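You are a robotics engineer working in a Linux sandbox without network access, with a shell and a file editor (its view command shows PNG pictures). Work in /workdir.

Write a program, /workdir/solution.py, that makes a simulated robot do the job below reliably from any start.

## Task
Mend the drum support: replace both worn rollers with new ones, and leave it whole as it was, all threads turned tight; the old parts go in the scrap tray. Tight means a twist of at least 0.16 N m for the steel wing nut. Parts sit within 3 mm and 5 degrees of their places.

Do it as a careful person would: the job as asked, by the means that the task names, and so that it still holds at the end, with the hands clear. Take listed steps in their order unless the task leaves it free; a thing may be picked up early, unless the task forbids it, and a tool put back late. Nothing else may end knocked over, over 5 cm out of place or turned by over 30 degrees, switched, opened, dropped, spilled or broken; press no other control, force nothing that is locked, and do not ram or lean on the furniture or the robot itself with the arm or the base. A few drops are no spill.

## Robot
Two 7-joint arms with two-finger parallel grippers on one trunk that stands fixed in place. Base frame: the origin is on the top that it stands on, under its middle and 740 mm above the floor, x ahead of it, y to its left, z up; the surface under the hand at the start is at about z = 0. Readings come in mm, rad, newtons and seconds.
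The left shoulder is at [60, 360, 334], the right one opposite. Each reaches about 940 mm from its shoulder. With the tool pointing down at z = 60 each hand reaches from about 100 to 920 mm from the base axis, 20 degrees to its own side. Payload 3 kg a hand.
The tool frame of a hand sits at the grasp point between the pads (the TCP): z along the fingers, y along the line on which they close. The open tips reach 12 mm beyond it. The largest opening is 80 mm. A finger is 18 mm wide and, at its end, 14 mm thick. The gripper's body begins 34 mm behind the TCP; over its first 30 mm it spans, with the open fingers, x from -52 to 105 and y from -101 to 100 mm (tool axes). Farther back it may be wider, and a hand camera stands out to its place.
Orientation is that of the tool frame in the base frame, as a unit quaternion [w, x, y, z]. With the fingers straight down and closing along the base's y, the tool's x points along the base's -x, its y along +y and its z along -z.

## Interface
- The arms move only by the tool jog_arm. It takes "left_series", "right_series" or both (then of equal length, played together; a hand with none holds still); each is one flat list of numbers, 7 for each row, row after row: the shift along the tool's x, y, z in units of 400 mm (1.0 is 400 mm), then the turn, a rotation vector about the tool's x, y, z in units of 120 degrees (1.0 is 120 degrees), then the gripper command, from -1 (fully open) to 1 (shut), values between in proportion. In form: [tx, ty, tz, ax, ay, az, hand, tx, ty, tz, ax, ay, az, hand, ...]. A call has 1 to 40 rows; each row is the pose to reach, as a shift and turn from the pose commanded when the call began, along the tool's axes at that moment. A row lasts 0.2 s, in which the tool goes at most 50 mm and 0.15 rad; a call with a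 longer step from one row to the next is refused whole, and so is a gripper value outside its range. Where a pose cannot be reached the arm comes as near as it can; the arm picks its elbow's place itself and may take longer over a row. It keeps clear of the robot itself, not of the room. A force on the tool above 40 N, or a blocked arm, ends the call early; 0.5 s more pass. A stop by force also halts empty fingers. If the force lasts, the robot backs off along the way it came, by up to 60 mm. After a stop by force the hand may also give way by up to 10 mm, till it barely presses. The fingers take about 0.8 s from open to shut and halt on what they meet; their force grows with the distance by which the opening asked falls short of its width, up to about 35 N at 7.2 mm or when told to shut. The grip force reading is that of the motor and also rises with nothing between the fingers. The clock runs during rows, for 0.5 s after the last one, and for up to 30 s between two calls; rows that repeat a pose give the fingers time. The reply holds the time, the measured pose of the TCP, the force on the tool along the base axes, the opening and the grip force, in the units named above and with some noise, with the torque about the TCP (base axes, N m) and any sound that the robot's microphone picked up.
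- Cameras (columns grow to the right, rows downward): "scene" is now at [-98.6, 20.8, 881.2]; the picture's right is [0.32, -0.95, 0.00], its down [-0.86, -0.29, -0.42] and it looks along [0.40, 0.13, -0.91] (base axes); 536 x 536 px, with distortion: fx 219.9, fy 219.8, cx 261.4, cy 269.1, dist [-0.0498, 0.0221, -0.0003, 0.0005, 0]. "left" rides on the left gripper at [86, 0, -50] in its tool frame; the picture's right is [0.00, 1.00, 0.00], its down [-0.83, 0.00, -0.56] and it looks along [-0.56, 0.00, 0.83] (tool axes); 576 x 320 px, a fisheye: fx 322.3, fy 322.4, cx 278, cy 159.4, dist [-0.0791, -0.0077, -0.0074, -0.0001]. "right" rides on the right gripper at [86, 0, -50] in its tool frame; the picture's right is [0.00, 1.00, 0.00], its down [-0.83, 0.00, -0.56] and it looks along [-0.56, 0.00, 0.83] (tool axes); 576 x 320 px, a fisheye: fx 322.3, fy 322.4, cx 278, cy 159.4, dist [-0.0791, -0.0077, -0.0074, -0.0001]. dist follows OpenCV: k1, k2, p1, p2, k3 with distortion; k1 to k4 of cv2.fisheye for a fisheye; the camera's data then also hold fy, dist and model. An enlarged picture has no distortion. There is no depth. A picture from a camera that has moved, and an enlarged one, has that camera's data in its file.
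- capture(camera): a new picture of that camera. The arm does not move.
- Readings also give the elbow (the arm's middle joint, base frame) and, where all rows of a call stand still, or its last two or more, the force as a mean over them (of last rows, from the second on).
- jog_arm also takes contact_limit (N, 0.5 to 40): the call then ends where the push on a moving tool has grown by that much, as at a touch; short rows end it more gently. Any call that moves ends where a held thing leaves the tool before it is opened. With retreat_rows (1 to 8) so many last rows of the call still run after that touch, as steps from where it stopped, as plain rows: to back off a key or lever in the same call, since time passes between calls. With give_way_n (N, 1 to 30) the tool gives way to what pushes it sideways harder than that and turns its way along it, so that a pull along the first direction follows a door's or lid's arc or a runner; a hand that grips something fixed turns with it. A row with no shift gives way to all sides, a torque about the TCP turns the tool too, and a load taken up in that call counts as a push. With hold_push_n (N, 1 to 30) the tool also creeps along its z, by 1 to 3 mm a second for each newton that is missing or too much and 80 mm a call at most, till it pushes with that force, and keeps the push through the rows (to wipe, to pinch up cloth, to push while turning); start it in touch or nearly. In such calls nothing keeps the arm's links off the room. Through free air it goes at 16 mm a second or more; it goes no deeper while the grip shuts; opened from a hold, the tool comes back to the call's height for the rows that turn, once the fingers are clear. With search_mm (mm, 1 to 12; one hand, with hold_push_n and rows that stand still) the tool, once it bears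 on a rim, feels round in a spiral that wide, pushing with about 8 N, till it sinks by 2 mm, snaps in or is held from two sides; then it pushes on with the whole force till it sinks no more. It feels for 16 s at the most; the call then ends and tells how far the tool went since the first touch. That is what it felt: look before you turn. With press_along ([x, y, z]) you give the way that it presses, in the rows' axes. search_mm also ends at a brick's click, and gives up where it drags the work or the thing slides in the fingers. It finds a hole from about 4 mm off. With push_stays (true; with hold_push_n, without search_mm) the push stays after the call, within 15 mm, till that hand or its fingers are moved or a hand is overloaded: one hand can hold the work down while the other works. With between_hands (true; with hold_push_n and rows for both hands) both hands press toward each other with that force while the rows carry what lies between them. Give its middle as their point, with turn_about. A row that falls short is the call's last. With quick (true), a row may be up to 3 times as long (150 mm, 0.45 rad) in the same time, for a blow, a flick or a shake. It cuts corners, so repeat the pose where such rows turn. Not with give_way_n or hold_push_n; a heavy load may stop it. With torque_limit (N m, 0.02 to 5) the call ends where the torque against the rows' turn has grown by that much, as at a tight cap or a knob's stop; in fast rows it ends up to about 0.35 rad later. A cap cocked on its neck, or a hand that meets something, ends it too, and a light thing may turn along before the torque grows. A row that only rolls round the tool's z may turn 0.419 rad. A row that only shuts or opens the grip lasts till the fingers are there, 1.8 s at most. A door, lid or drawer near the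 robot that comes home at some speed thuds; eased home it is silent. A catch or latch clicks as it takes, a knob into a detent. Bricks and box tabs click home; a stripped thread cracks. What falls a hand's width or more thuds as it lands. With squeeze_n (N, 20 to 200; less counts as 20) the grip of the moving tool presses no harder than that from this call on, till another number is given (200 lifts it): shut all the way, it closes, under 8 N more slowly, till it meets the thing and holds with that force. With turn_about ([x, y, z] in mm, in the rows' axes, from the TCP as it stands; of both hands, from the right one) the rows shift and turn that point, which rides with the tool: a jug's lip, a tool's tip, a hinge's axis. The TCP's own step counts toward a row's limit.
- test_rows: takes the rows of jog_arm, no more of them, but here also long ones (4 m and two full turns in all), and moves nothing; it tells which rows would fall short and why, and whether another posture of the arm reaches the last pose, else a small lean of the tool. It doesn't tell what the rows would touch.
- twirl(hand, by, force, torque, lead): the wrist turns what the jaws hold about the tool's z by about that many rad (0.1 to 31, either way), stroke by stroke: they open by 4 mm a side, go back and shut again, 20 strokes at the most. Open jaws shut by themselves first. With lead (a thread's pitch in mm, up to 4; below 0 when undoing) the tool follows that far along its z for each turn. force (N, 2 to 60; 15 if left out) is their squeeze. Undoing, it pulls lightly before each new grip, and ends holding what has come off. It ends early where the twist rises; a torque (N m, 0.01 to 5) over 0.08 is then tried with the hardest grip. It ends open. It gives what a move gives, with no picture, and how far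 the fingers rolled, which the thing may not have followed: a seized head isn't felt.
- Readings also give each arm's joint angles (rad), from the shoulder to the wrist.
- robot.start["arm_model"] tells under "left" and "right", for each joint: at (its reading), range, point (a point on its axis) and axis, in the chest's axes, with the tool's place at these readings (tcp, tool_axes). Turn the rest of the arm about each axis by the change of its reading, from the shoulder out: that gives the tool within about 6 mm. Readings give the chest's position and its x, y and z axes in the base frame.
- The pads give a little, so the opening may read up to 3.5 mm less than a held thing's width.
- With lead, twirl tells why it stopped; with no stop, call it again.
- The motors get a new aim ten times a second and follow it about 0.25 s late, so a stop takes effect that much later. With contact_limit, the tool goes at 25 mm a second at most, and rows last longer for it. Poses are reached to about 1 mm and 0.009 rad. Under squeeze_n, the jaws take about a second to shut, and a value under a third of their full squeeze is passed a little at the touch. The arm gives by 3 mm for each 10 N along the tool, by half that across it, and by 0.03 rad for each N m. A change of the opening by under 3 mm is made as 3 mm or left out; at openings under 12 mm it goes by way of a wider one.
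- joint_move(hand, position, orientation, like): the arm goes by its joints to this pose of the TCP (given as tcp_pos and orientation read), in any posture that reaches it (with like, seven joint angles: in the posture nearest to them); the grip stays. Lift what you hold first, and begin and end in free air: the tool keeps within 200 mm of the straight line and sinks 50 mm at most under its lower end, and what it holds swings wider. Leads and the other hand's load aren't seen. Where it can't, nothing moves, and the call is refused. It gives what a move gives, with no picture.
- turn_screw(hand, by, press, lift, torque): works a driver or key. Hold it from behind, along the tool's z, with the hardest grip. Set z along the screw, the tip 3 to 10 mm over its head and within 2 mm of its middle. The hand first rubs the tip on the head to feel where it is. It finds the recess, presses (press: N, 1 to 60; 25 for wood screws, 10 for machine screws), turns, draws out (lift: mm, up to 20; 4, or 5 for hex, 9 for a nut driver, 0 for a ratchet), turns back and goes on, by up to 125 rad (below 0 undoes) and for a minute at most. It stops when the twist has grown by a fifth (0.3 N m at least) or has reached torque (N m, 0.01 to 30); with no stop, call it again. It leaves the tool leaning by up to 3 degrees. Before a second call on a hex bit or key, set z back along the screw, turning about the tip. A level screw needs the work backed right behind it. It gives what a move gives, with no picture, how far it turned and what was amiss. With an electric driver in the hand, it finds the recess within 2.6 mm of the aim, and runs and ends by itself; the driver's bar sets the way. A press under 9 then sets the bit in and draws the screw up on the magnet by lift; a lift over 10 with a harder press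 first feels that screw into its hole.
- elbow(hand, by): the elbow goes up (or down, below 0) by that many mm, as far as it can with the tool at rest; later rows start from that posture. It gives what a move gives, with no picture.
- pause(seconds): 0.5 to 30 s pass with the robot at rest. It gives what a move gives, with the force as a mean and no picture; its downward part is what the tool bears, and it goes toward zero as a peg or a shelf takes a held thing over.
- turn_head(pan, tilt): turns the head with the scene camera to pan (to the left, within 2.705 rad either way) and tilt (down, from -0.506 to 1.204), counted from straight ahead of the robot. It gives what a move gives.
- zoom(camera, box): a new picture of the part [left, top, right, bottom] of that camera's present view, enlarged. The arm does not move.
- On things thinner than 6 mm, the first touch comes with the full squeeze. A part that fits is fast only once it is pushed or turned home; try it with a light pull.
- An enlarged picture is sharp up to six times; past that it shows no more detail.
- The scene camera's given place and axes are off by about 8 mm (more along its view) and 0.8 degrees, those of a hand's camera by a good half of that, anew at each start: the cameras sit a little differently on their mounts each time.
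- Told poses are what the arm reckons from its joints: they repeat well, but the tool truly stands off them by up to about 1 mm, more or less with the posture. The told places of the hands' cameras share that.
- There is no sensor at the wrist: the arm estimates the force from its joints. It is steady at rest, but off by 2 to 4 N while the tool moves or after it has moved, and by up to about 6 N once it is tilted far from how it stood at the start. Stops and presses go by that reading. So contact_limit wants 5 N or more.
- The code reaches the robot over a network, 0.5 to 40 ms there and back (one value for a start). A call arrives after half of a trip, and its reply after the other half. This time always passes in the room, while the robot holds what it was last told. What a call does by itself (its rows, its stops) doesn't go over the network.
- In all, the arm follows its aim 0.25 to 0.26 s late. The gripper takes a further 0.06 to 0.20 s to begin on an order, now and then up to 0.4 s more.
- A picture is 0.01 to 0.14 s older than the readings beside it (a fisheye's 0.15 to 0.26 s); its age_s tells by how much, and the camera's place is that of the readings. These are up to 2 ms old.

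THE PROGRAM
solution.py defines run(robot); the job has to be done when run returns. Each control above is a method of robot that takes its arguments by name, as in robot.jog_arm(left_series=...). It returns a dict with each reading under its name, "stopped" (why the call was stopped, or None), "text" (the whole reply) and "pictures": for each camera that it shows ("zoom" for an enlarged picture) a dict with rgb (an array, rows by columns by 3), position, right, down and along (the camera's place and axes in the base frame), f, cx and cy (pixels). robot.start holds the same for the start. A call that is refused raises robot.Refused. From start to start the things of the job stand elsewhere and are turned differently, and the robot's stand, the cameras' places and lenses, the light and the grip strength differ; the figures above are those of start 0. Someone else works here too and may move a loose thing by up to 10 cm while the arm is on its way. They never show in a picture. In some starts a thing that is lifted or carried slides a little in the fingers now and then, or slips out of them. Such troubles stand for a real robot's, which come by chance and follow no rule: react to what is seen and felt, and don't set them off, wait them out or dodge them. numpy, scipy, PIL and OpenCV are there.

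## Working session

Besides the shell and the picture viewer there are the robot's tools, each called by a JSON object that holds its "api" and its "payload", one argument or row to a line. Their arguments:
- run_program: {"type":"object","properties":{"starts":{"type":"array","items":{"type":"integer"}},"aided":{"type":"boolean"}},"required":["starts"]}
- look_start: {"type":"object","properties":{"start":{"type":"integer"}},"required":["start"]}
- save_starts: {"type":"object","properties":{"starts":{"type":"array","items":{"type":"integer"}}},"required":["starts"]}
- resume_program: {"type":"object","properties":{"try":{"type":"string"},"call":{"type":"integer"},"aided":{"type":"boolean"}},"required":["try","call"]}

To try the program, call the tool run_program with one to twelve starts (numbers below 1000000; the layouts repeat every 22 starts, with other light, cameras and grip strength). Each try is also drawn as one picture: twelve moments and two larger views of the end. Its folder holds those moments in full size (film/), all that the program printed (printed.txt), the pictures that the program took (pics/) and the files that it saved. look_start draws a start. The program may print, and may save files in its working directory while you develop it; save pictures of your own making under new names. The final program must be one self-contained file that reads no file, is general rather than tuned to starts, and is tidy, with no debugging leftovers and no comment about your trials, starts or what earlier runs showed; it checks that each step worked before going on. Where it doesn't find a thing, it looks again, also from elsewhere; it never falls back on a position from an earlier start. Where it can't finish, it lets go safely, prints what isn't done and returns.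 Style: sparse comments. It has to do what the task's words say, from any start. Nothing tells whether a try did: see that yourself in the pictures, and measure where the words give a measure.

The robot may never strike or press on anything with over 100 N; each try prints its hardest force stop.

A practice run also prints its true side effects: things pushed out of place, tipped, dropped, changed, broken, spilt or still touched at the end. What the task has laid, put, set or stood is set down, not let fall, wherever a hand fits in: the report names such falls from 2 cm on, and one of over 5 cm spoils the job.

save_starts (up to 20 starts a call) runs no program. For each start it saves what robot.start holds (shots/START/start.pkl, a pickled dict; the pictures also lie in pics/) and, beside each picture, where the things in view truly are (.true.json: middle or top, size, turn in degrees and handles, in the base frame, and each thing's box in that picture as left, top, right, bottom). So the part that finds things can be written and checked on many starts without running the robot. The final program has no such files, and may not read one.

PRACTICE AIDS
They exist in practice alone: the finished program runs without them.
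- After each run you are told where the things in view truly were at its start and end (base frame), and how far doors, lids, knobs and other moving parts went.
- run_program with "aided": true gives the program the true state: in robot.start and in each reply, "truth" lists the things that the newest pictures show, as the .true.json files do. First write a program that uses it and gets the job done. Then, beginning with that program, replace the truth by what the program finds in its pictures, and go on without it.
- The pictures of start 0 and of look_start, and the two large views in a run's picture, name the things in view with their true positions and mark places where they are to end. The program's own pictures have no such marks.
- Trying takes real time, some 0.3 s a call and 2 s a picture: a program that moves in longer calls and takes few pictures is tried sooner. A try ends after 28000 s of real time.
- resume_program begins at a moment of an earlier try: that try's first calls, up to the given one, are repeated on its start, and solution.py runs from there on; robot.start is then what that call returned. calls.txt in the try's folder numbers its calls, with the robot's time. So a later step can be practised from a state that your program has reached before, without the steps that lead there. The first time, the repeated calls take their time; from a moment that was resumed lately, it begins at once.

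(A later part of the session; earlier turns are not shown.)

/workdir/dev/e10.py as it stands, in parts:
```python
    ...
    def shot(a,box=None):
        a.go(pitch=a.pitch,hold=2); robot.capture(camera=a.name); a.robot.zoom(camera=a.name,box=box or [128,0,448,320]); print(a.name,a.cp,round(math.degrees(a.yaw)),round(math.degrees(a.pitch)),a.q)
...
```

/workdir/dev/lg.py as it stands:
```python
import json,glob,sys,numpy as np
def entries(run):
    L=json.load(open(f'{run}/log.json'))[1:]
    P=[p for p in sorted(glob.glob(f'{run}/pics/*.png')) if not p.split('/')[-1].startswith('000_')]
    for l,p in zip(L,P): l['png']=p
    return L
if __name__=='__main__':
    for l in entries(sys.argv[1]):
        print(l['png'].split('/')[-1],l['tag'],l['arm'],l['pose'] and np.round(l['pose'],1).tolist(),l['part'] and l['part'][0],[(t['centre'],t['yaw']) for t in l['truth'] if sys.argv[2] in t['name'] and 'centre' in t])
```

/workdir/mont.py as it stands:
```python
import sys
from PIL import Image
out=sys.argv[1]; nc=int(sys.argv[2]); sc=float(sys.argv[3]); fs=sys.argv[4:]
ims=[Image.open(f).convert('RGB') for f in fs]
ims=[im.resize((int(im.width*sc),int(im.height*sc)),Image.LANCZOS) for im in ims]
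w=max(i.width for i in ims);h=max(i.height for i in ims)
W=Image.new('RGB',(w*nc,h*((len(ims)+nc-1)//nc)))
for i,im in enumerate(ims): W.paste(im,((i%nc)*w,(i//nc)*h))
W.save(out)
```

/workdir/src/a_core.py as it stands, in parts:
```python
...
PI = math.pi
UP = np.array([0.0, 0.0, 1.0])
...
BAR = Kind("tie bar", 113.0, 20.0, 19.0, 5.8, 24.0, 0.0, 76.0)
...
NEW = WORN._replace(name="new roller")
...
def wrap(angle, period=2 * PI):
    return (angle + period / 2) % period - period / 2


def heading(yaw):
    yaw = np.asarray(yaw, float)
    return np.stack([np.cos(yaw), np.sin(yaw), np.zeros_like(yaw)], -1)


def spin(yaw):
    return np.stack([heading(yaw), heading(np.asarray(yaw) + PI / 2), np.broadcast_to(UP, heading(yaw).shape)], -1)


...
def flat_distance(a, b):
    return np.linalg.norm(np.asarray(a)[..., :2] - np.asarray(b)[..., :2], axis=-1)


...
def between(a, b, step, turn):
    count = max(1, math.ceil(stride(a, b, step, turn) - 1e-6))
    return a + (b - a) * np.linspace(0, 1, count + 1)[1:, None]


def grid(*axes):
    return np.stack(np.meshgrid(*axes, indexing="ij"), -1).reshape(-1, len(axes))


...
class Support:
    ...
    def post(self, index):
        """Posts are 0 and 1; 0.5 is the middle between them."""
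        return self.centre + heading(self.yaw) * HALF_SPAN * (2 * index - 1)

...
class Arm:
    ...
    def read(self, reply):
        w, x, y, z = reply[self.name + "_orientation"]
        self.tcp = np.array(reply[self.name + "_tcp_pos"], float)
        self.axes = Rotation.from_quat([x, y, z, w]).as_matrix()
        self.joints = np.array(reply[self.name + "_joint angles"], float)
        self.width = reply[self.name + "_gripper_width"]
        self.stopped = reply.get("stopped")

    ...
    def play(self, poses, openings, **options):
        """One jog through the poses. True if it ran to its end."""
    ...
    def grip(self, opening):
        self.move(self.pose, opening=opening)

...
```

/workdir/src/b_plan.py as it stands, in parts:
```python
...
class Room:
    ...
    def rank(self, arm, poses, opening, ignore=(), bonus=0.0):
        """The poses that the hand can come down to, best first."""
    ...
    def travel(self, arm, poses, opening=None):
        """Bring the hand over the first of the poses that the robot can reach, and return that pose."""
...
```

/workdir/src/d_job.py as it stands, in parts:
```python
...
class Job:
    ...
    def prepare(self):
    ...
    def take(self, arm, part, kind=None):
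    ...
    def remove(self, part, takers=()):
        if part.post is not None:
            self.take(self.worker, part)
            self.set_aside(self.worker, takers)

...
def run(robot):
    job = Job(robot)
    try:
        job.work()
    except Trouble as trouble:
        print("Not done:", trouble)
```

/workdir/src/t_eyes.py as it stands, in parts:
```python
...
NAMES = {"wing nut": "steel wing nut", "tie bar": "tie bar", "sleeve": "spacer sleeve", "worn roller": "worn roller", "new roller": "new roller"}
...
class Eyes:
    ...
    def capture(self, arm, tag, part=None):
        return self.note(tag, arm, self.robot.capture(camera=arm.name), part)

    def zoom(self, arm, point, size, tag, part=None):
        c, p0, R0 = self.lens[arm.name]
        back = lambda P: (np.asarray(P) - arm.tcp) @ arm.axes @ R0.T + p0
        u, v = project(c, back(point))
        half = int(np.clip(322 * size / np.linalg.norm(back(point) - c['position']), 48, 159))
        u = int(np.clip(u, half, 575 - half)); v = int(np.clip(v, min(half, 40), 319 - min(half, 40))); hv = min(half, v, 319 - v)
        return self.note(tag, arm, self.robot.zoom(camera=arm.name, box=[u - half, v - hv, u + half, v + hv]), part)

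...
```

{"api": "run_program", "payload": {
  "starts": [0,1,2,12,14,4],
  "aided": true
}}

```text
start 0: the program ran to its end; ended at 857 s after 533 calls; force stops 0; side effects: none; picture: runs/019_start0/film.png
truly, at the start (base frame, mm): new roller middle [149.0, 72.0, 15.0], turned -81.0 degrees; spacer sleeve middle [407.0, 244.0, 67.0], turned -135.0 degrees; new roller middle [124.0, -123.0, 15.0], turned -153.0 degrees; spacer sleeve middle [279.0, 117.0, 67.0], turned -135.0 degrees; tie bar middle [343.0, 180.0, 86.0], turned -135.0 degrees; idler pulley middle [375.0, 148.0, 37.0], turned -135.0 degrees; steel wing nut middle [407.0, 244.0, 92.0], turned -135.0 degrees; steel wing nut middle [279.0, 117.0, 92.0], turned -135.0 degrees; pulley clip middle [375.0, 148.0, 52.0], turned -135.0 degrees; worn roller middle [407.0, 244.0, 43.0], turned -135.0 degrees; worn roller middle [279.0, 117.0, 43.0], turned -135.0 degrees; drum scrap top [457.0, 442.0, 4.0], turned -140.0 degrees; drum support leaflet middle [583.0, 77.0, 133.0], turned -117.0 degrees; scrap tray middle [457.0, 442.0, 18.0], turned -140.0 degrees
truly, at the end (base frame, mm): new roller middle [407.0, 243.0, 43.0], turned -81.0 degrees; new roller middle [280.0, 116.0, 43.0], turned -153.0 degrees; spacer sleeve middle [279.0, 116.0, 67.0], turned -152.0 degrees; tie bar middle [343.0, 180.0, 86.0], turned -135.0 degrees; idler pulley middle [375.0, 148.0, 37.0], turned -135.0 degrees; steel wing nut middle [407.0, 244.0, 92.0], turned 26.0 degrees; steel wing nut middle [279.0, 117.0, 92.0], turned -137.0 degrees; pulley clip middle [375.0, 148.0, 52.0], turned -135.0 degrees; worn roller middle [431.0, 420.0, 19.0], turned 20.0 degrees; worn roller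 middle [480.0, 460.0, 19.0], turned -96.0 degrees; drum scrap top [458.0, 442.0, 4.0], turned -140.0 degrees
worker left
remove wing nut [407. 244.  81.]
   pull 9 0.1
   pull 10 0.1
   pull 11 0.0
   pull 12 3.3
   held wing nut [ -0.7  -0.4 -14.4] tilt 0 w 19.7 
   down 0.4
remove wing nut [279. 116.  81.]
   pull 9 0.0
   pull 10 0.0
   pull 11 0.1
   pull 12 3.7
   held wing nut [ -0.1  -0.3 -15.1] tilt 0 w 19.7 
   down 0.5
remove tie bar [343. 180.  76.]
   held tie bar [  0.4   0.2 -19.2] tilt 0 w 5.8 
   down 0.0
remove sleeve [407. 244.  58.]
   held sleeve [ -0.9  -0.6 -14.6] tilt 1 w 20.3 
   down -1.0
remove sleeve [279. 116.  58.]
   held sleeve [ -1.7   0.5 -15.5] tilt 1 w 19.0 
   down -0.1
remove worn roller [407. 244.  28.]
   held worn roller [ -2.7   0.1 -23.4] tilt 0 w 56.6 
   down 0.2
remove worn roller [279. 116.  28.]
   held worn roller [ -2.6  -0.4 -23.1] tilt 0 w 56.8 
   down 0.2
scrap worn roller [648. 448.   0.]
   held worn roller [  0.3   0.3 -22.7] tilt 0 w 57.4 SLID
   down -0.3
scrap worn roller [ 248. -192.    0.]
   held worn roller [ -0.7  -0.4 -22.7] tilt 0 w 57.4 
   down 0.1
fit new roller [149.  72.   0.]
   held new roller [ -2.1   0.4 -22.8] tilt 0 w 57.3 
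   thread new roller -0.0 [ 0.7 -0.2]
fit new roller [ 124. -123.    0.]
   held new roller [ -3.4   0.1 -23.6] tilt 1 w 55.7 
   thread new roller -0.4 [0.1 0.1]
fit sleeve [232. -16.   0.]
   held sleeve [ -0.1   0.2 -14.7] tilt 0 w 20.2 
   thread sleeve 0.3 [-0.6 -0.2]
fit sleeve [488. 320.   0.]
   held sleeve [  0.3  -0.  -14.7] tilt 0 w 19.0 
   thread sleeve 0.4 [-0.1 -0.4]
fit tie bar [ 312. -272.    0.]
   held tie bar [  0.6   0.6 -18. ] tilt 0 w 5.8 
   thread tie bar 0.2 [ 0.1 -0.5]
fit wing nut [248. -96.   0.]
   held wing nut [  1.    0.1 -15.1] tilt 0 w 19.7 
   thread wing nut 6.0 [ 0.2 -0.1]
   thread wing nut 0.1 [0.3 0.4]
   tight 12 2244 stopped in row 14 (left hand): the torque grew by the amount asked; the commande 21.1
fit wing nut [344. 528.   0.]
   held wing nut [  0.3   0.1 -15.2] tilt 0 w 19.7 
   thread wing nut 0.5 [-0.1  0.1]
   tight 12 2166 stopped in row 11 (left hand): the torque grew by the amount asked; the commande 20.0

start 1: the program ran to its end; ended at 859 s after 532 calls; force stops 0; side effects: none; picture: runs/019_start1/film.png
truly, at the start (base frame, mm): new roller middle [268.0, 304.0, 15.0], turned -107.0 degrees; spacer sleeve middle [407.0, 244.0, 67.0], turned -135.0 degrees; new roller middle [254.0, -62.0, 15.0], turned -57.0 degrees; spacer sleeve middle [279.0, 117.0, 67.0], turned -135.0 degrees; tie bar middle [343.0, 180.0, 86.0], turned -135.0 degrees; idler pulley middle [375.0, 148.0, 37.0], turned -135.0 degrees; steel wing nut middle [407.0, 244.0, 92.0], turned -135.0 degrees; steel wing nut middle [279.0, 117.0, 92.0], turned -135.0 degrees; pulley clip middle [375.0, 148.0, 52.0], turned -135.0 degrees; worn roller middle [407.0, 244.0, 43.0], turned -135.0 degrees; worn roller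 middle [279.0, 117.0, 43.0], turned -135.0 degrees; drum scrap top [654.0, 355.0, 4.0], turned -140.0 degrees; drum support leaflet middle [570.0, 6.0, 133.0], turned -138.0 degrees; scrap tray middle [654.0, 355.0, 18.0], turned -140.0 degrees
truly, at the end (base frame, mm): new roller middle [407.0, 243.0, 43.0], turned -107.0 degrees; spacer sleeve middle [407.0, 243.0, 67.0], turned -143.0 degrees; new roller middle [280.0, 116.0, 43.0], turned -56.0 degrees; tie bar middle [343.0, 180.0, 86.0], turned -135.0 degrees; idler pulley middle [375.0, 148.0, 37.0], turned -135.0 degrees; steel wing nut middle [407.0, 244.0, 92.0], turned 44.0 degrees; steel wing nut middle [279.0, 117.0, 92.0], turned -137.0 degrees; pulley clip middle [375.0, 148.0, 52.0], turned -135.0 degrees; worn roller middle [681.0, 378.0, 19.0], turned 140.0 degrees; worn roller middle [631.0, 335.0, 19.0], turned 85.0 degrees; drum scrap top [654.0, 355.0, 4.0], turned -140.0 degrees
worker left
remove wing nut [407. 244.  81.]
   pull 9 0.0
   pull 10 0.0
   pull 11 0.0
   pull 12 4.2
   held wing nut [ -0.6   0.4 -14.1] tilt 0 w 19.5 
   down -0.1
remove wing nut [279. 116.  81.]
   pull 9 0.0
   pull 10 0.0
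   pull 11 0.0
   pull 12 3.8
   held wing nut [  0.1  -0.3 -13.7] tilt 0 w 19.5 
   down -0.4
remove tie bar [343. 180.  76.]
   held tie bar [  0.9  -0.1 -19.5] tilt 0 w 5.7 
   down 0.0
remove sleeve [407. 244.  58.]
   held sleeve [ -0.4   0.1 -14.9] tilt 0 w 20.1 
   down 0.0
remove sleeve [279. 116.  58.]
   held sleeve [ -0.4  -0.1 -15.5] tilt 0 w 20.1 
   down 0.1
remove worn roller [407. 244.  28.]
   held worn roller [ -1.3   0.9 -23.4] tilt 0 w 55.8 
   down 0.3
remove worn roller [279. 116.  28.]
   held worn roller [ -1.6  -0.6 -22.8] tilt 0 w 57.3 
   down 0.2
scrap worn roller [168.  16.   0.]
   held worn roller [ -0.3   0.  -23.3] tilt 0 w 57.3 
   down 0.1
scrap worn roller [136. -96.   0.]
   held worn roller [  0.6  -0.7 -23.1] tilt 1 w 57.3 SLID
   down -0.3
fit new roller [268. 304.   0.]
   held new roller [ -1.8  -0.2 -22.1] tilt 0 w 56.7 
   thread new roller -0.1 [-0.2 -0.4]
fit new roller [254. -62.   0.]
   held new roller [ -2.2  -0.4 -23.6] tilt 0 w 57.0 
   thread new roller -0.2 [ 0.1 -0.4]
fit sleeve [536. 256.   0.]
   held sleeve [ -1.1  -0.2 -14.4] tilt 0 w 19.5 
   thread sleeve 0.2 [ 0.2 -0.1]
fit sleeve [488. 432.   0.]
   held sleeve [ -0.5  -0.5 -14.6] tilt 0 w 20.1 
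   thread sleeve 0.1 [ 0.1 -0.6]
fit tie bar [376. 480.   0.]
   held tie bar [  0.2  -0.8 -19.3] tilt 0 w 5.7 
   thread tie bar -0.2 [-0.2 -0.2]
fit wing nut [392. 384.   0.]
   held wing nut [ -0.8   0.  -14.6] tilt 0 w 19.5 
   thread wing nut 1.1 [0.2 0.4]
   tight 12 2164 stopped in row 4 (left hand): the torque grew by the amount asked; the commanded 19.8
fit wing nut [472. 352.   0.]
   held wing nut [  0.9  -0.1 -14.7] tilt 1 w 19.5 
   thread wing nut 0.3 [ 0.1 -0.4]
   tight 12 2165 stopped in row 10 (left hand): the torque grew by the amount asked; the commande 19.8

start 2: the program ran to its end; ended at 290 s after 188 calls; force stops 0; side effects: none; picture: runs/019_start2/film.png
truly, at the start (base frame, mm): new roller middle [284.0, -68.0, 15.0], turned 16.0 degrees; spacer sleeve middle [407.0, 244.0, 67.0], turned -135.0 degrees; new roller middle [156.0, -51.0, 15.0], turned 126.0 degrees; spacer sleeve middle [279.0, 117.0, 67.0], turned -135.0 degrees; tie bar middle [343.0, 180.0, 86.0], turned -135.0 degrees; idler pulley middle [375.0, 148.0, 37.0], turned -135.0 degrees; steel wing nut middle [407.0, 244.0, 92.0], turned -135.0 degrees; steel wing nut middle [279.0, 117.0, 92.0], turned -135.0 degrees; pulley clip middle [375.0, 148.0, 52.0], turned -135.0 degrees; worn roller middle [407.0, 244.0, 43.0], turned -135.0 degrees; worn roller middle [279.0, 117.0, 43.0], turned -135.0 degrees; drum scrap top [557.0, 375.0, 4.0], turned -122.0 degrees; drum support leaflet middle [586.0, 54.0, 133.0], turned -134.0 degrees; scrap tray middle [557.0, 375.0, 18.0], turned -122.0 degrees
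truly, at the end (base frame, mm): new roller middle [284.0, -68.0, 15.0], turned 16.0 degrees; spacer sleeve middle [407.0, 244.0, 67.0], turned -135.0 degrees; new roller middle [156.0, -51.0, 15.0], turned 126.0 degrees; spacer sleeve middle [279.0, 117.0, 67.0], turned -135.0 degrees; tie bar middle [343.0, 180.0, 86.0], turned -135.0 degrees; idler pulley middle [375.0, 148.0, 37.0], turned -135.0 degrees; steel wing nut middle [391.0, 384.0, 11.0], turned 126.0 degrees; steel wing nut middle [277.0, 112.0, 103.0], turned -70.0 degrees; pulley clip middle [375.0, 148.0, 52.0], turned -135.0 degrees; worn roller middle [407.0, 244.0, 43.0], turned -135.0 degrees; worn roller middle [279.0, 117.0, 43.0], turned -135.0 degrees; drum scrap top [557.0, 375.0, 4.0], turned -122.0 degrees
worker left
remove wing nut [407. 244.  81.]
   pull 9 0.1
   pull 10 0.0
   pull 11 0.1
   pull 12 4.1
   held wing nut [ -0.6  -0.5 -14.6] tilt 0 w 19.8 
   down 0.0
remove wing nut [279. 116.  81.]
   pull 9 0.0
   pull 10 0.0
   pull 11 0.0
   pull 12 3.9
setback: the wing nut is not safe in the hand: stopped in row 4 (left hand): the held thing left the tool; the commanded pose is now the measured one
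   LOST at [279.5 116.6 135. ] 0.0
   MOVED wing nut [280. 117.   0.] 2092 -> [277.0, 112.0, 103.0] -70.0 tilt 29
Not done: part is tipped

start 12: the program ran to its end; ended at 701 s after 468 calls; force stops 0; side effects: none; picture: runs/019_start12/film.png
truly, at the start (base frame, mm): new roller middle [616.0, -498.0, 15.0], turned -113.0 degrees; spacer sleeve middle [322.0, -159.0, 67.0], turned -45.0 degrees; new roller middle [462.0, -113.0, 15.0], turned -83.0 degrees; spacer sleeve middle [449.0, -286.0, 67.0], turned -45.0 degrees; tie bar middle [385.0, -223.0, 86.0], turned -45.0 degrees; idler pulley middle [417.0, -191.0, 37.0], turned -45.0 degrees; steel wing nut middle [322.0, -159.0, 92.0], turned -45.0 degrees; steel wing nut middle [449.0, -286.0, 92.0], turned -45.0 degrees; pulley clip middle [417.0, -191.0, 52.0], turned -45.0 degrees; worn roller middle [322.0, -159.0, 43.0], turned -45.0 degrees; worn roller middle [449.0, -286.0, 43.0], turned -45.0 degrees; drum scrap top [129.0, -141.0, 4.0], turned -76.0 degrees; drum support leaflet middle [600.0, 2.0, 133.0], turned -46.0 degrees
truly, at the end (base frame, mm): new roller middle [321.0, -159.0, 43.0], turned -105.0 degrees; spacer sleeve middle [321.0, -159.0, 67.0], turned -46.0 degrees; new roller middle [448.0, -286.0, 43.0], turned -78.0 degrees; tie bar middle [385.0, -223.0, 86.0], turned -45.0 degrees; idler pulley middle [417.0, -191.0, 37.0], turned -45.0 degrees; steel wing nut middle [352.0, -413.0, 8.0], turned 116.0 degrees; steel wing nut middle [488.0, -416.0, 11.0], turned -46.0 degrees; pulley clip middle [417.0, -191.0, 52.0], turned -45.0 degrees; worn roller middle [138.0, -176.0, 19.0], turned -152.0 degrees; worn roller middle [122.0, -112.0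, 19.0], turned -166.0 degrees; drum scrap top [129.0, -141.0, 4.0], turned -76.0 degrees
worker right
remove wing nut [ 321. -159.   81.]
   pull 9 0.1
   pull 10 0.0
   pull 11 0.0
   pull 12 3.4
   held wing nut [ -0.2  -0.2 -15.2] tilt 0 w 19.7 
   down 0.3
remove wing nut [ 449. -287.   81.]
   pull 9 0.0
   pull 10 0.1
   pull 11 0.0
   pull 12 3.7
   held wing nut [  0.3   0.1 -14.6] tilt 0 w 19.7 
   down 0.3
remove tie bar [ 385. -223.   76.]
   held tie bar [  0.4   0.4 -19.3] tilt 0 w 5.8 
   down 0.4
remove sleeve [ 321. -159.   58.]
   held sleeve [ -0.5  -0.1 -14.6] tilt 0 w 20.1 
   down 0.0
remove sleeve [ 449. -287.   58.]
   held sleeve [ -0.1  -0.7 -14.6] tilt 0 w 20.1 
   down -0.4
remove worn roller [ 321. -159.   28.]
   held worn roller [ -2.    0.2 -23.8] tilt 0 w 57.5 
   down 0.4
remove worn roller [ 449. -287.   28.]
   held worn roller [ -1.    0.  -22.6] tilt 0 w 56.8 
   down -0.1
scrap worn roller [248. -16.   0.]
   MOVED worn roller [248. -16.   0.] -75 -> [304.0, -24.0, 14.0] -74.0 tilt 0
   held worn roller [ -0.3   0.3 -22.9] tilt 0 w 57.1 
   down 0.3
scrap worn roller [152.  48.   0.]
   held worn roller [ -0.1   0.2 -22.6] tilt 0 w 55.8 
   down -0.6
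fit new roller [ 616. -498.    0.]
   held new roller [ -1.1   0.1 -22.2] tilt 0 w 57.5 
   thread new roller 0.0 [0.1 0.4]
fit new roller [ 462. -113.    0.]
   held new roller [ -2.4   0.1 -22.4] tilt 0 w 57.5 
   thread new roller 0.5 [-0.3 -0.1]
fit sleeve [ 584. -320.    0.]
   held sleeve [ -0.6   0.1 -14.3] tilt 0 w 19.0 
   thread sleeve 0.6 [0.2 0.2]
fit sleeve [ 584. -400.    0.]
   held sleeve [  0.3   0.2 -14.1] tilt 0 w 20.1 
   thread sleeve 0.4 [0.6 0.3]
fit tie bar [ 392. -528.    0.]
   held tie bar [ -0.3   0.4 -19.8] tilt 0 w 5.8 
   thread tie bar -0.8 [ 0.4 -0.2]
fit wing nut [ 392. -400.    0.]
   held wing nut [ -0.6  -0.  -14.7] tilt 0 w 19.7 
   thread wing nut 2.8 [0.5 0.6]
   thread wing nut 3.0 [0.4 0.4]
   thread wing nut 2.9 [ 0.8 -0.1]
   thread wing nut 2.8 [0.3 0.3]
setback: the wing nut does not go on
   held wing nut [ -0.8   0.6 -17. ] tilt 0 w 19.4 
   down 2.4
setback: the wing nut is not safe in the hand: stopped in row 7 (right hand): the held thing left the tool; the commanded pose is now the measured one
   LOST at [ 392.5 -400.6  103.7] 0.0
   MOVED wing nut [ 392. -401.    0.] 89 -> [352.0, -413.0, 8.0] 116.0 tilt 127
Not done: part is tipped

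start 14: the program ran to its end; ended at 566 s after 379 calls; force stops 0; side effects: none; picture: runs/019_start14/film.png
truly, at the start (base frame, mm): new roller middle [173.0, 204.0, 15.0], turned -4.0 degrees; spacer sleeve middle [315.0, 360.0, 67.0], turned -90.0 degrees; new roller middle [405.0, -191.0, 15.0], turned 85.0 degrees; spacer sleeve middle [315.0, 180.0, 67.0], turned -90.0 degrees; tie bar middle [315.0, 270.0, 86.0], turned -90.0 degrees; idler pulley middle [360.0, 270.0, 37.0], turned -90.0 degrees; steel wing nut middle [315.0, 360.0, 92.0], turned -90.0 degrees; steel wing nut middle [315.0, 180.0, 92.0], turned -90.0 degrees; pulley clip middle [360.0, 270.0, 52.0], turned -90.0 degrees; worn roller middle [315.0, 360.0, 43.0], turned -90.0 degrees; worn roller middle [315.0, 180.0, 43.0], turned -90.0 degrees; drum scrap top [437.0, 561.0, 4.0], turned -81.0 degrees; drum support leaflet middle [609.0, 195.0, 133.0], turned -97.0 degrees; scrap tray middle [437.0, 561.0, 18.0], turned -81.0 degrees
truly, at the end (base frame, mm): new roller middle [316.0, 360.0, 43.0], turned 18.0 degrees; spacer sleeve middle [227.0, 230.0, 10.0], turned -22.0 degrees; new roller middle [315.0, 180.0, 43.0], turned 84.0 degrees; spacer sleeve middle [232.0, 160.0, 9.0], turned -121.0 degrees; tie bar middle [296.0, -64.0, 10.0], turned -90.0 degrees; idler pulley middle [360.0, 270.0, 37.0], turned -90.0 degrees; steel wing nut middle [199.0, 96.0, 11.0], turned -46.0 degrees; steel wing nut middle [88.0, 128.0, 11.0], turned -68.0 degrees; pulley clip middle [360.0, 270.0, 52.0], turned -90.0 degrees; worn roller middle [432.0, 596.0, 19.0], turned -70.0 degrees; worn roller middle [443.0, 531.0, 19.0], turned -112.0 degrees; drum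 scrap top [438.0, 561.0, 4.0], turned -81.0 degrees
the tool turned by [-0.087, 0.244, 0.0] rad about the base axes)
   test [315.   360.   135.     1.54   0.  ] [[366.31, 290.76, 135.0, 1.77, 0.0], [200.0, 304.0, 135.0, 2.72, 0.0], [200.0, 304.0, 15.0, 2.72, 0.0]] [ 1.208  0.922  0.035  1.166 -0.028  1.058 -0.305] right hand would fall short: row 3, 4 (row 3: the arm would meet the other arm; short by 20.0 mm and 0.105 rad; no clear posture reaches the last pose from here; it does with the tool turned by [-0.087, 0.244, 0.0] rad about the base axes)
   held sleeve [  0.    0.  -15.3] tilt 1 w 20.3 
   down -0.3
remove sleeve [315. 180.  58.]
   test [3.15e+02 1.80e+02 1.35e+02 1.10e-01 0.00e+00] [[200.0, 320.0, 135.0, 2.85, 0.0], [200.0, 320.0, 15.0, 2.85, 0.0]] [ 0.836  0.438  0.3    2.042 -0.201  0.688  1.162] right hand would fall short: row 3, 4 (row 3: the arm would meet the other arm; short by 22.0 mm and 0.332 rad; no clear posture reaches the last pose from here; it does with the tool turned by [0.07, 0.244, 0.0] rad about the base axes)
   test [3.15e+02 1.80e+02 1.35e+02 1.10e-01 0.00e+00] [[264.97, 187.65, 135.0, 1.28, 0.0], [200.0, 320.0, 135.0, 2.85, 0.0], [200.0, 320.0, 15.0, 2.85, 0.0]] [ 0.836  0.438  0.3    2.042 -0.201  0.688  1.162] right hand would fall short: row 4, 5 (row 4: the arm would meet the other arm; short by 25.0 mm and 0.262 rad; no clear posture reaches the last pose from here; it does with the tool turned by [0.07, 0.244, 0.0] rad about the base axes)
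   held sleeve [  0.1  -0.3 -15.8] tilt 1 w 20.2 
   down 0.1
remove worn roller [315. 360.  28.]
   held worn roller [ -1.4   0.  -23.3] tilt 1 w 56.6 
   down 0.0
remove worn roller [315. 180.  28.]
   held worn roller [ -2.3  -0.3 -23.8] tilt 0 w 57.0 
   down 0.1
scrap worn roller [184. -16.   0.]
   held worn roller [ -0.8   0.3 -22.7] tilt 0 w 57.4 
   down -0.6
scrap worn roller [376.  64.   0.]
   held worn roller [  0.4  -0.9 -23.6] tilt 0 w 55.7 SLID
   down 0.6
fit new roller [173. 204.   0.]
   held new roller [ -2.   -0.7 -23. ] tilt 0 w 56.6 
   thread new roller -0.4 [0.3 0.1]
fit new roller [ 405. -191.    0.]
   held new roller [ -1.9  -0.1 -23.4] tilt 0 w 57.3 
   thread new roller -0.2 [-0.1  0.4]
fit sleeve [232. 272.   0.]
setback: the right arm was stopped on its way: stopped in row 4 (right hand): the held thing left the tool; the commanded pose is now the measured one
   LOST at [317.1 246.5 153.3] 0.0
   MOVED sleeve [317. 246.   0.] -172 -> [227.0, 230.0, 10.0] -22.0 tilt 90
Not done: part is tipped

start 4: the program ran to its end; ended at 867 s after 528 calls; force stops 0; side effects: none; picture: runs/019_start4/film.png
truly, at the start (base frame, mm): new roller middle [189.0, 201.0, 15.0], turned 37.0 degrees; spacer sleeve middle [442.0, 279.0, 67.0], turned -135.0 degrees; new roller middle [172.0, 4.0, 15.0], turned -77.0 degrees; spacer sleeve middle [315.0, 152.0, 67.0], turned -135.0 degrees; tie bar middle [378.0, 216.0, 86.0], turned -135.0 degrees; idler pulley middle [410.0, 184.0, 37.0], turned -135.0 degrees; steel wing nut middle [442.0, 279.0, 92.0], turned -135.0 degrees; steel wing nut middle [315.0, 152.0, 92.0], turned -135.0 degrees; pulley clip middle [410.0, 184.0, 52.0], turned -135.0 degrees; worn roller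 middle [442.0, 279.0, 43.0], turned -135.0 degrees; worn roller middle [315.0, 152.0, 43.0], turned -135.0 degrees; drum scrap top [498.0, 437.0, 4.0], turned -102.0 degrees; drum support leaflet middle [530.0, -35.0, 133.0], turned -139.0 degrees; scrap tray middle [498.0, 437.0, 18.0], turned -102.0 degrees
truly, at the end (base frame, mm): new roller middle [442.0, 280.0, 43.0], turned 37.0 degrees; new roller middle [314.0, 153.0, 43.0], turned -77.0 degrees; spacer sleeve middle [315.0, 152.0, 67.0], turned -165.0 degrees; tie bar middle [378.0, 216.0, 86.0], turned -135.0 degrees; idler pulley middle [410.0, 184.0, 37.0], turned -135.0 degrees; steel wing nut middle [442.0, 279.0, 92.0], turned -136.0 degrees; steel wing nut middle [315.0, 152.0, 92.0], turned -137.0 degrees; pulley clip middle [410.0, 184.0, 52.0], turned -135.0 degrees; worn roller middle [506.0, 471.0, 19.0], turned -72.0 degrees; worn roller middle [492.0, 407.0, 19.0], turned 110.0 degrees; drum scrap top [499.0, 437.0, 4.0], turned -102.0 degrees
worker left
remove wing nut [442. 280.  81.]
   pull 9 0.0
   pull 10 0.0
   pull 11 0.0
   pull 12 4.1
   held wing nut [  0.9  -0.2 -14.7] tilt 0 w 19.7 
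   down 0.0
remove wing nut [314. 152.  81.]
   pull 9 0.1
   pull 10 0.0
   pull 11 0.1
   pull 12 4.3
   held wing nut [ -0.3   0.1 -14.9] tilt 0 w 19.7 
   down 0.2
remove tie bar [378. 216.  76.]
   held tie bar [  0.   -0.1 -20.6] tilt 0 w 5.9 
   down 0.6
remove sleeve [442. 280.  58.]
   held sleeve [ -0.4   0.3 -14.6] tilt 0 w 20.2 
   down -0.7
remove sleeve [314. 152.  58.]
   held sleeve [ -0.3   0.6 -14.6] tilt 1 w 20.2 
   down -0.4
remove worn roller [442. 280.  28.]
   held worn roller [ -1.8   0.4 -23.8] tilt 0 w 57.5 
   down 0.5
remove worn roller [314. 152.  28.]
   held worn roller [ -2.5   0.3 -23.9] tilt 0 w 57.0 
   down 0.6
scrap worn roller [728. 272.   0.]
   held worn roller [ -1.3   0.5 -23.1] tilt 0 w 56.7 
   down 0.6
scrap worn roller [ 168. -112.    0.]
   held worn roller [ -0.4   0.3 -22.6] tilt 0 w 55.9 
   down -0.2
fit new roller [189. 201.   0.]
   held new roller [ -2.1  -0.1 -23.2] tilt 0 w 57.5 
   thread new roller -0.1 [ 0.1 -0.1]
fit new roller [172.   4.   0.]
   held new roller [ -1.9  -0.  -22.9] tilt 0 w 57.0 
   thread new roller -0.6 [-0.3  0.1]
fit sleeve [568. 272.   0.]
   held sleeve [ -0.    0.4 -15.3] tilt 0 w 20.2 
   thread sleeve -0.3 [ 0.5 -0.5]
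fit sleeve [632. 400.   0.]
   held sleeve [ -0.7   0.  -14.8] tilt 0 w 20.2 
   thread sleeve 0.5 [ 0.4 -0.5]
fit tie bar [344. 624.   0.]
   held tie bar [  1.   -0.3 -19.6] tilt 0 w 5.9 
   thread tie bar 0.1 [ 0.1 -0.1]
fit wing nut [616. 320.   0.]
   held wing nut [ -1.   -0.1 -14.9] tilt 0 w 19.7 
   thread wing nut 0.6 [ 0.1 -0.8]
   tight 12 2226 stopped in row 11 (left hand): the torque grew by the amount asked; the commande 21.3
fit wing nut [360. 496.   0.]
   held wing nut [ -0.2  -0.1 -14.4] tilt 0 w 19.7 
   thread wing nut 1.0 [ 0.  -0.2]
   tight 12 2227 stopped in row 19 (left hand): the torque grew by the amount asked; the commande 21.3
```

```bash
cd /workdir && python - <<'EOF'
import sys; sys.path.insert(0,'dev')
from lg import entries
import subprocess
fs=[]
for r in ('2','12','14'):
    L=entries('runs/019_start'+r)
    for l in L:
        if l['tag'].startswith('lost'):
            print(r,l['png'].split('/')[-1],l['tag'])
            if l['tag']=='lost' and l['arm']: fs.append(l['png'])
    print([t for t in L[-1]['truth'] if t.get('tilt',0)>10])
    fs.append([l['png'] for l in L if l['tag']=='lostzoom'][-1])
subprocess.run(['python','mont.py','/tmp/a.png','3','0.9',*fs])
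EOF
```

```text
2 213_left.png lost
2 216_left.png lost
2 220_scene.png lost
2 221_zoom.png lostzoom
2 222_zoom.png lostzoom
[{'name': 'steel wing nut', 'centre': [277.0, 112.0, 103.0], 'size': [43.0, 22.0, 22.0], 'yaw': -70.0, 'tilt': 29, 'foot_top_z': [82.0, 124.0]}]
12 494_scene.png lost
12 495_zoom.png lostzoom
12 496_zoom.png lostzoom
12 508_right.png lost
12 511_right.png lost
12 514_scene.png lost
12 515_zoom.png lostzoom
12 516_zoom.png lostzoom
[{'name': 'steel wing nut', 'centre': [352.0, -413.0, 8.0], 'size': [43.0, 22.0, 22.0], 'yaw': 116.0, 'tilt': 127, 'foot_top_z': [-7.0, 24.0]}]
14 414_right.png lost
14 417_right.png lost
14 422_scene.png lost
14 423_zoom.png lostzoom
14 424_zoom.png lostzoom
[{'name': 'spacer sleeve', 'centre': [227.0, 230.0, 10.0], 'size': [21.0, 21.0, 18.0], 'yaw': -22.0, 'tilt': 90, 'foot_top_z': [-4.0, 23.0]}]
```

View /tmp/a.png

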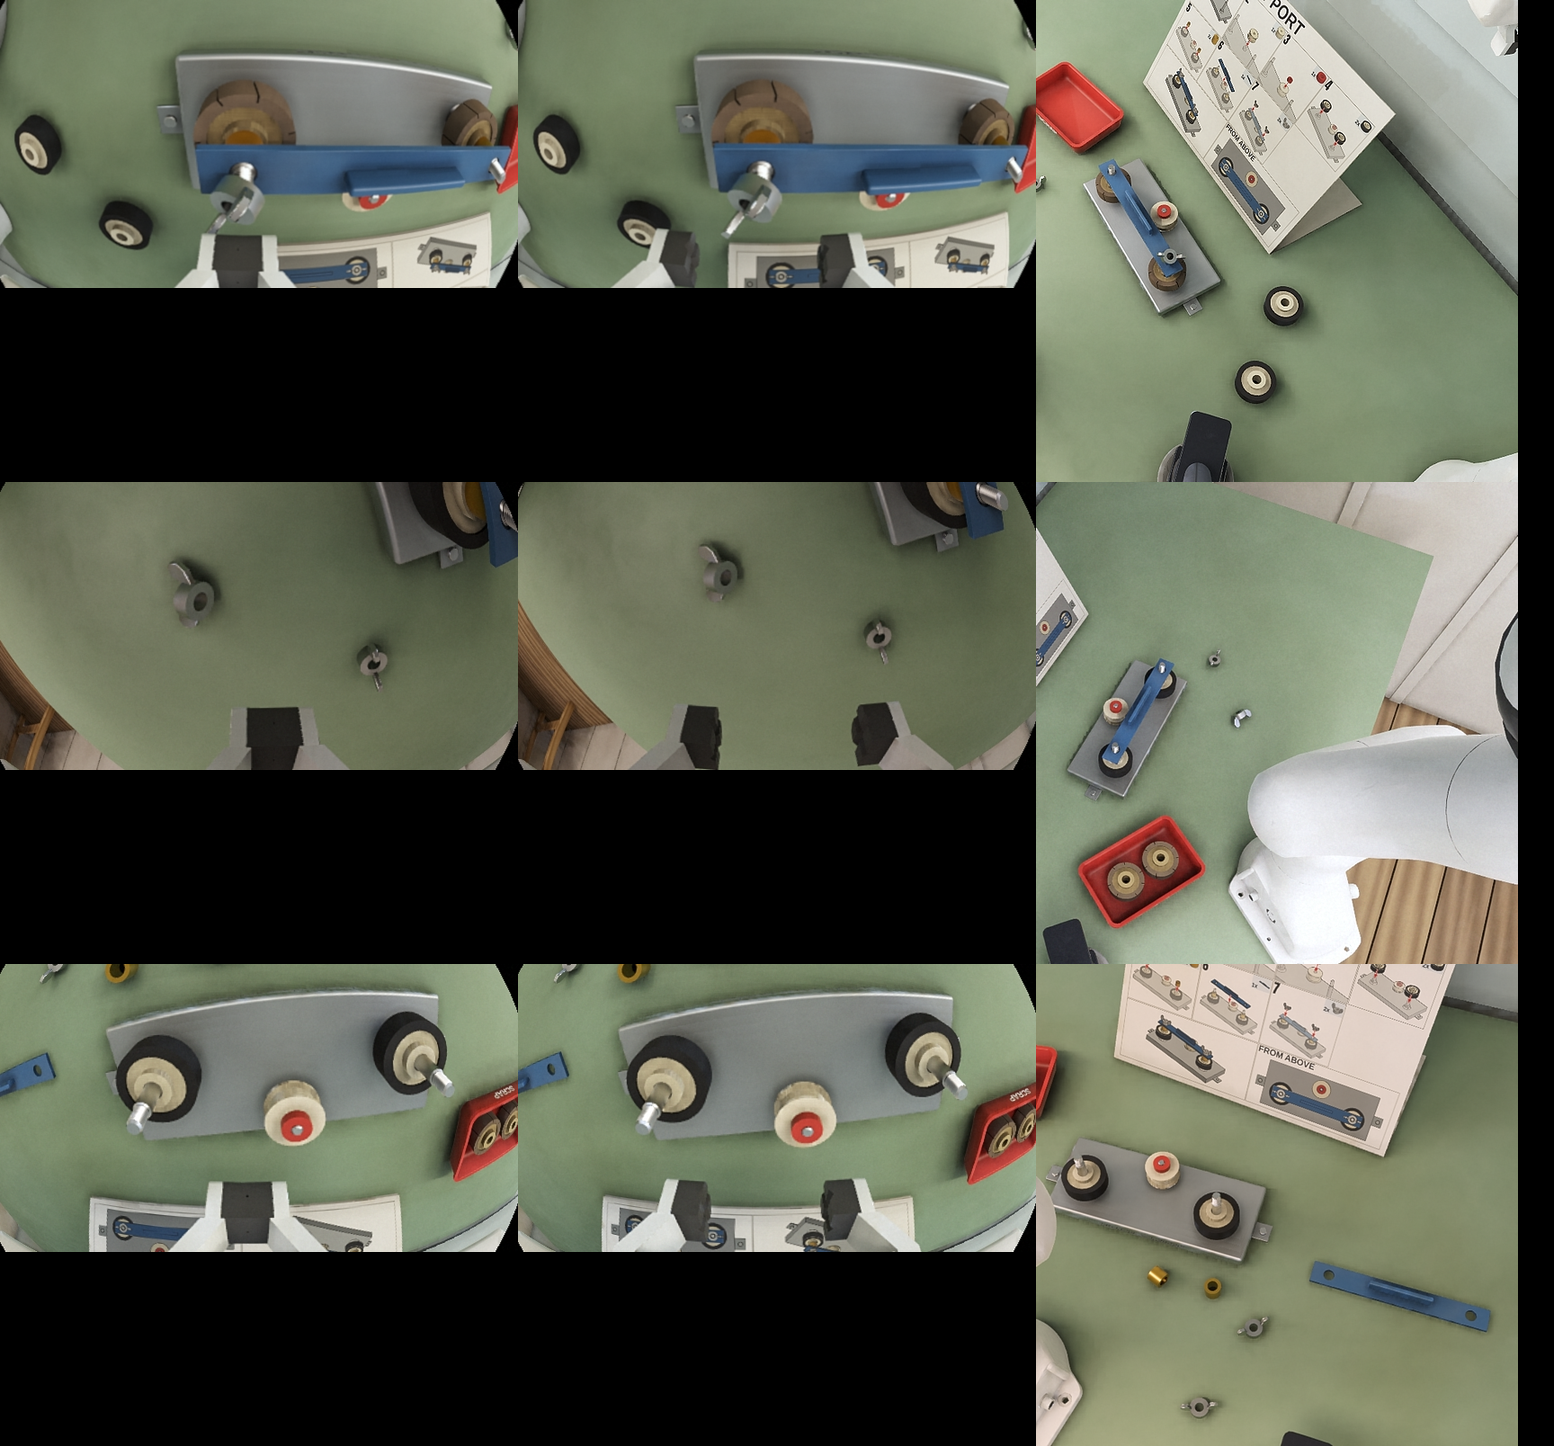

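```bash
cd /workdir && python - <<'EOF'
import sys; sys.path.insert(0,'dev')
from lg import entries
import subprocess
fs=[]
for r in ('1','14'):
    L=entries('runs/019_start'+r)
    for l in L:
        if l['tag']=='gauge': fs.append(l['png']); print(l['png'],[round(x,2) for x in l['pose']])
subprocess.run(['python','mont.py','/tmp/a.png','4','0.66',*fs[:12]])
EOF
```

```text
runs/019_start1/pics/013_zoom.png [406.64, 243.64, 185.0, 0.5, 0.0]
runs/019_start1/pics/018_zoom.png [406.64, 243.64, 135.0, 3.64, 0.0]
runs/019_start1/pics/023_zoom.png [279.36, 116.36, 135.0, 3.64, 0.0]
runs/019_start1/pics/029_zoom.png [279.36, 116.36, 185.0, 0.5, 0.0]
runs/019_start1/pics/036_zoom.png [406.64, 243.64, 185.0, 0.5, 0.0]
runs/019_start1/pics/043_zoom.png [406.64, 243.64, 135.0, -2.64, -0.0]
runs/019_start1/pics/047_zoom.png [279.36, 116.36, 135.0, -2.64, -0.0]
runs/019_start1/pics/053_zoom.png [279.36, 116.36, 185.0, 0.5, 0.0]
runs/019_start14/pics/013_zoom.png [393.09, 361.13, 185.0, -2.25, -0.0]
runs/019_start14/pics/019_zoom.png [372.54, 342.98, 135.0, 1.28, 0.0]
runs/019_start14/pics/022_zoom.png [315.0, 180.0, 135.0, 1.28, 0.0]
runs/019_start14/pics/029_zoom.png [315.0, 180.0, 185.0, -1.86, -0.0]
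runs/019_start14/pics/037_zoom.png [315.0, 360.0, 185.0, 1.28, 0.0]
runs/019_start14/pics/042_zoom.png [315.0, 360.0, 135.0, 4.42, 0.0]
runs/019_start14/pics/047_zoom.png [315.0, 180.0, 135.0, 4.42, 0.0]
runs/019_start14/pics/052_zoom.png [315.0, 180.0, 185.0, 1.28, 0.0]
```

View /tmp/a.png

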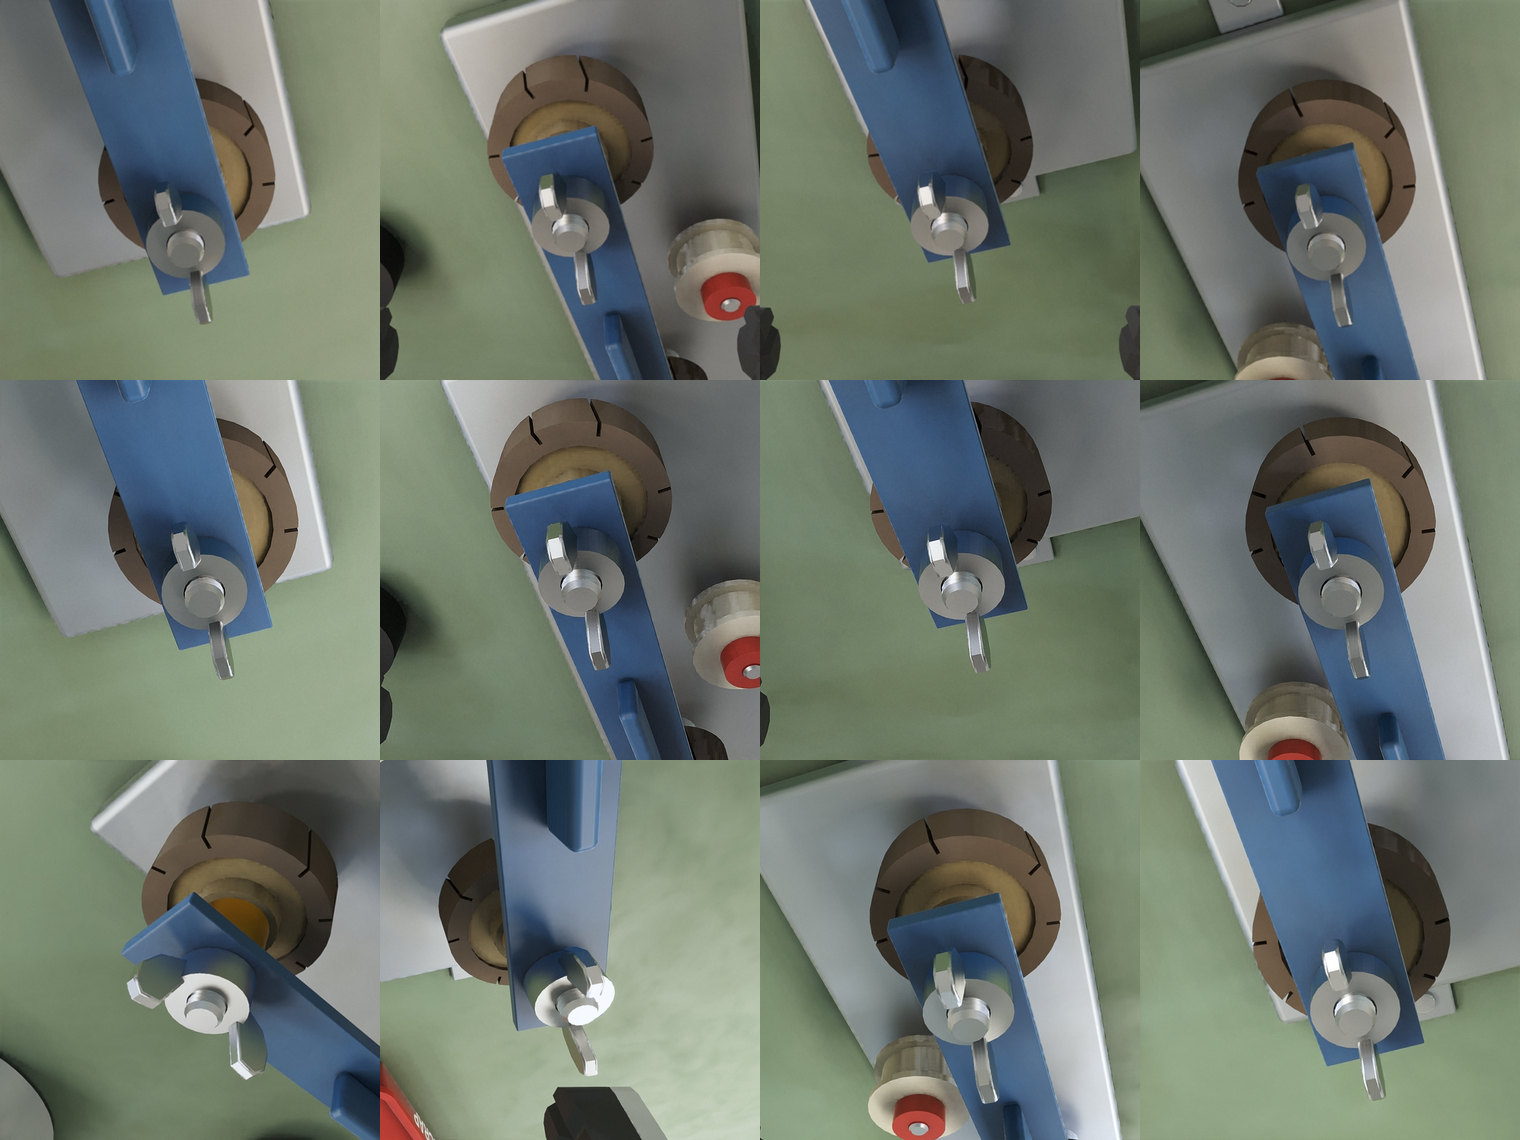

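```bash
cd /workdir && cat > dev/e12.py <<'EOF'

def looks(job, arm, point, z, ahead, shot):
    room = job.room
    seen = []
    for k in range(3):
        yaw, side, a = grid(np.arange(-5.0, 5.0, PI / 8), [-40, 0, 40], [ahead - 25, ahead, ahead + 25]).T
        places = point * (1, 1, 0) - heading(yaw) * a[:, None] - heading(yaw + PI / 2) * side[:, None] + UP * z
        poses = np.column_stack([places, yaw, 0 * yaw])
        apart = np.min([np.full(len(yaw), 2.0)] + [np.abs(wrap(yaw - s)) for s in seen], 0)
        try:
            room.travel(arm, room.rank(arm, poses, 80, bonus=25 * apart - 0.25 * np.hypot(side, a - ahead)), opening=80)
        except OutOfReach:
            continue
        seen.append(arm.pose[3])
        yield shot()


def run(robot):
    job = Job(robot)
    job.prepare()
    room, arm, eyes = job.room, job.worker, job.eyes
    rng = np.random.default_rng(int(abs(robot.start['left_tcp_pos'][0]) * 1000))
    places = {}
    for part in (*job.nuts, job.bar, *job.sleeves, *job.worn, *job.new):
        try:
            job.take(arm, part)
            for _ in range(30):
                goal = arm.pose.copy()
                if part.kind is NEW:
                    goal[:2] = room.support.post(rng.random())[:2] + rng.normal(size=2) * 50
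                else:
                    goal[:2] += heading(rng.random() * 7)[:2] * rng.uniform(10, 140)
                goal[3] += rng.normal() * 0.4
                if len(room.rank(arm, goal[None], 60)): break
            if part.kind is NEW:
                near = goal + (40, 20, 0, 0, 0)
                room.travel(arm, near[None])
            rows = between(arm.pose, goal, 25, 0.1)
            arm.play([*rows, goal, goal], [0] * max(0, len(rows) - 2) + [80] * (min(2, len(rows)) + 2))
        except Trouble as t:
            print('trouble', t)
            arm.grip(80)
        arm.load = None
        drop = arm.tcp.copy()
        room.parts.remove(part)
        truths = sum(looks(job, arm, drop, 200, 60, lambda: eyes.capture(arm, 'wide', part)), [])
        found = [t for t in truths if t['name'] == NAMES[part.kind.name] and all(flat_distance(t['centre'], p.place) > 6 for p in room.parts if p.kind is part.kind)]
        if not found:
            print(part.kind.name, 'NOT SEEN'); continue
        t = min(found, key=lambda t: flat_distance(t['centre'], drop))
        c = np.array(t['centre'])
        print(part.kind.name, 'off', round(flat_distance(c, drop)), 'on support', ((c - room.support.centre) @ spin(room.support.yaw)).round().tolist(), 'tilt', t['tilt'])
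        part.place, part.yaw, part.post = c - UP * 10, math.radians(t['yaw']), None
        room.parts.append(part)
        list(looks(job, arm, c, 135 + 0.3 * c[2], 15 if part.kind is not BAR else 50, lambda: eyes.capture(arm, 'near', part) if part.kind is BAR else eyes.zoom(arm, c, part.kind.reach + 20, 'near', part)))
EOF
cat src/a_core.py src/b_plan.py src/t_eyes.py src/d_job.py dev/e12.py | grep -v "print('   \(pull\|test\)" | sed "s/        if \"fall short\" in text: print.*//" > solution.py; python -c "import ast;ast.parse(open('/workdir/solution.py').read())"
```

```text
(no output)
```

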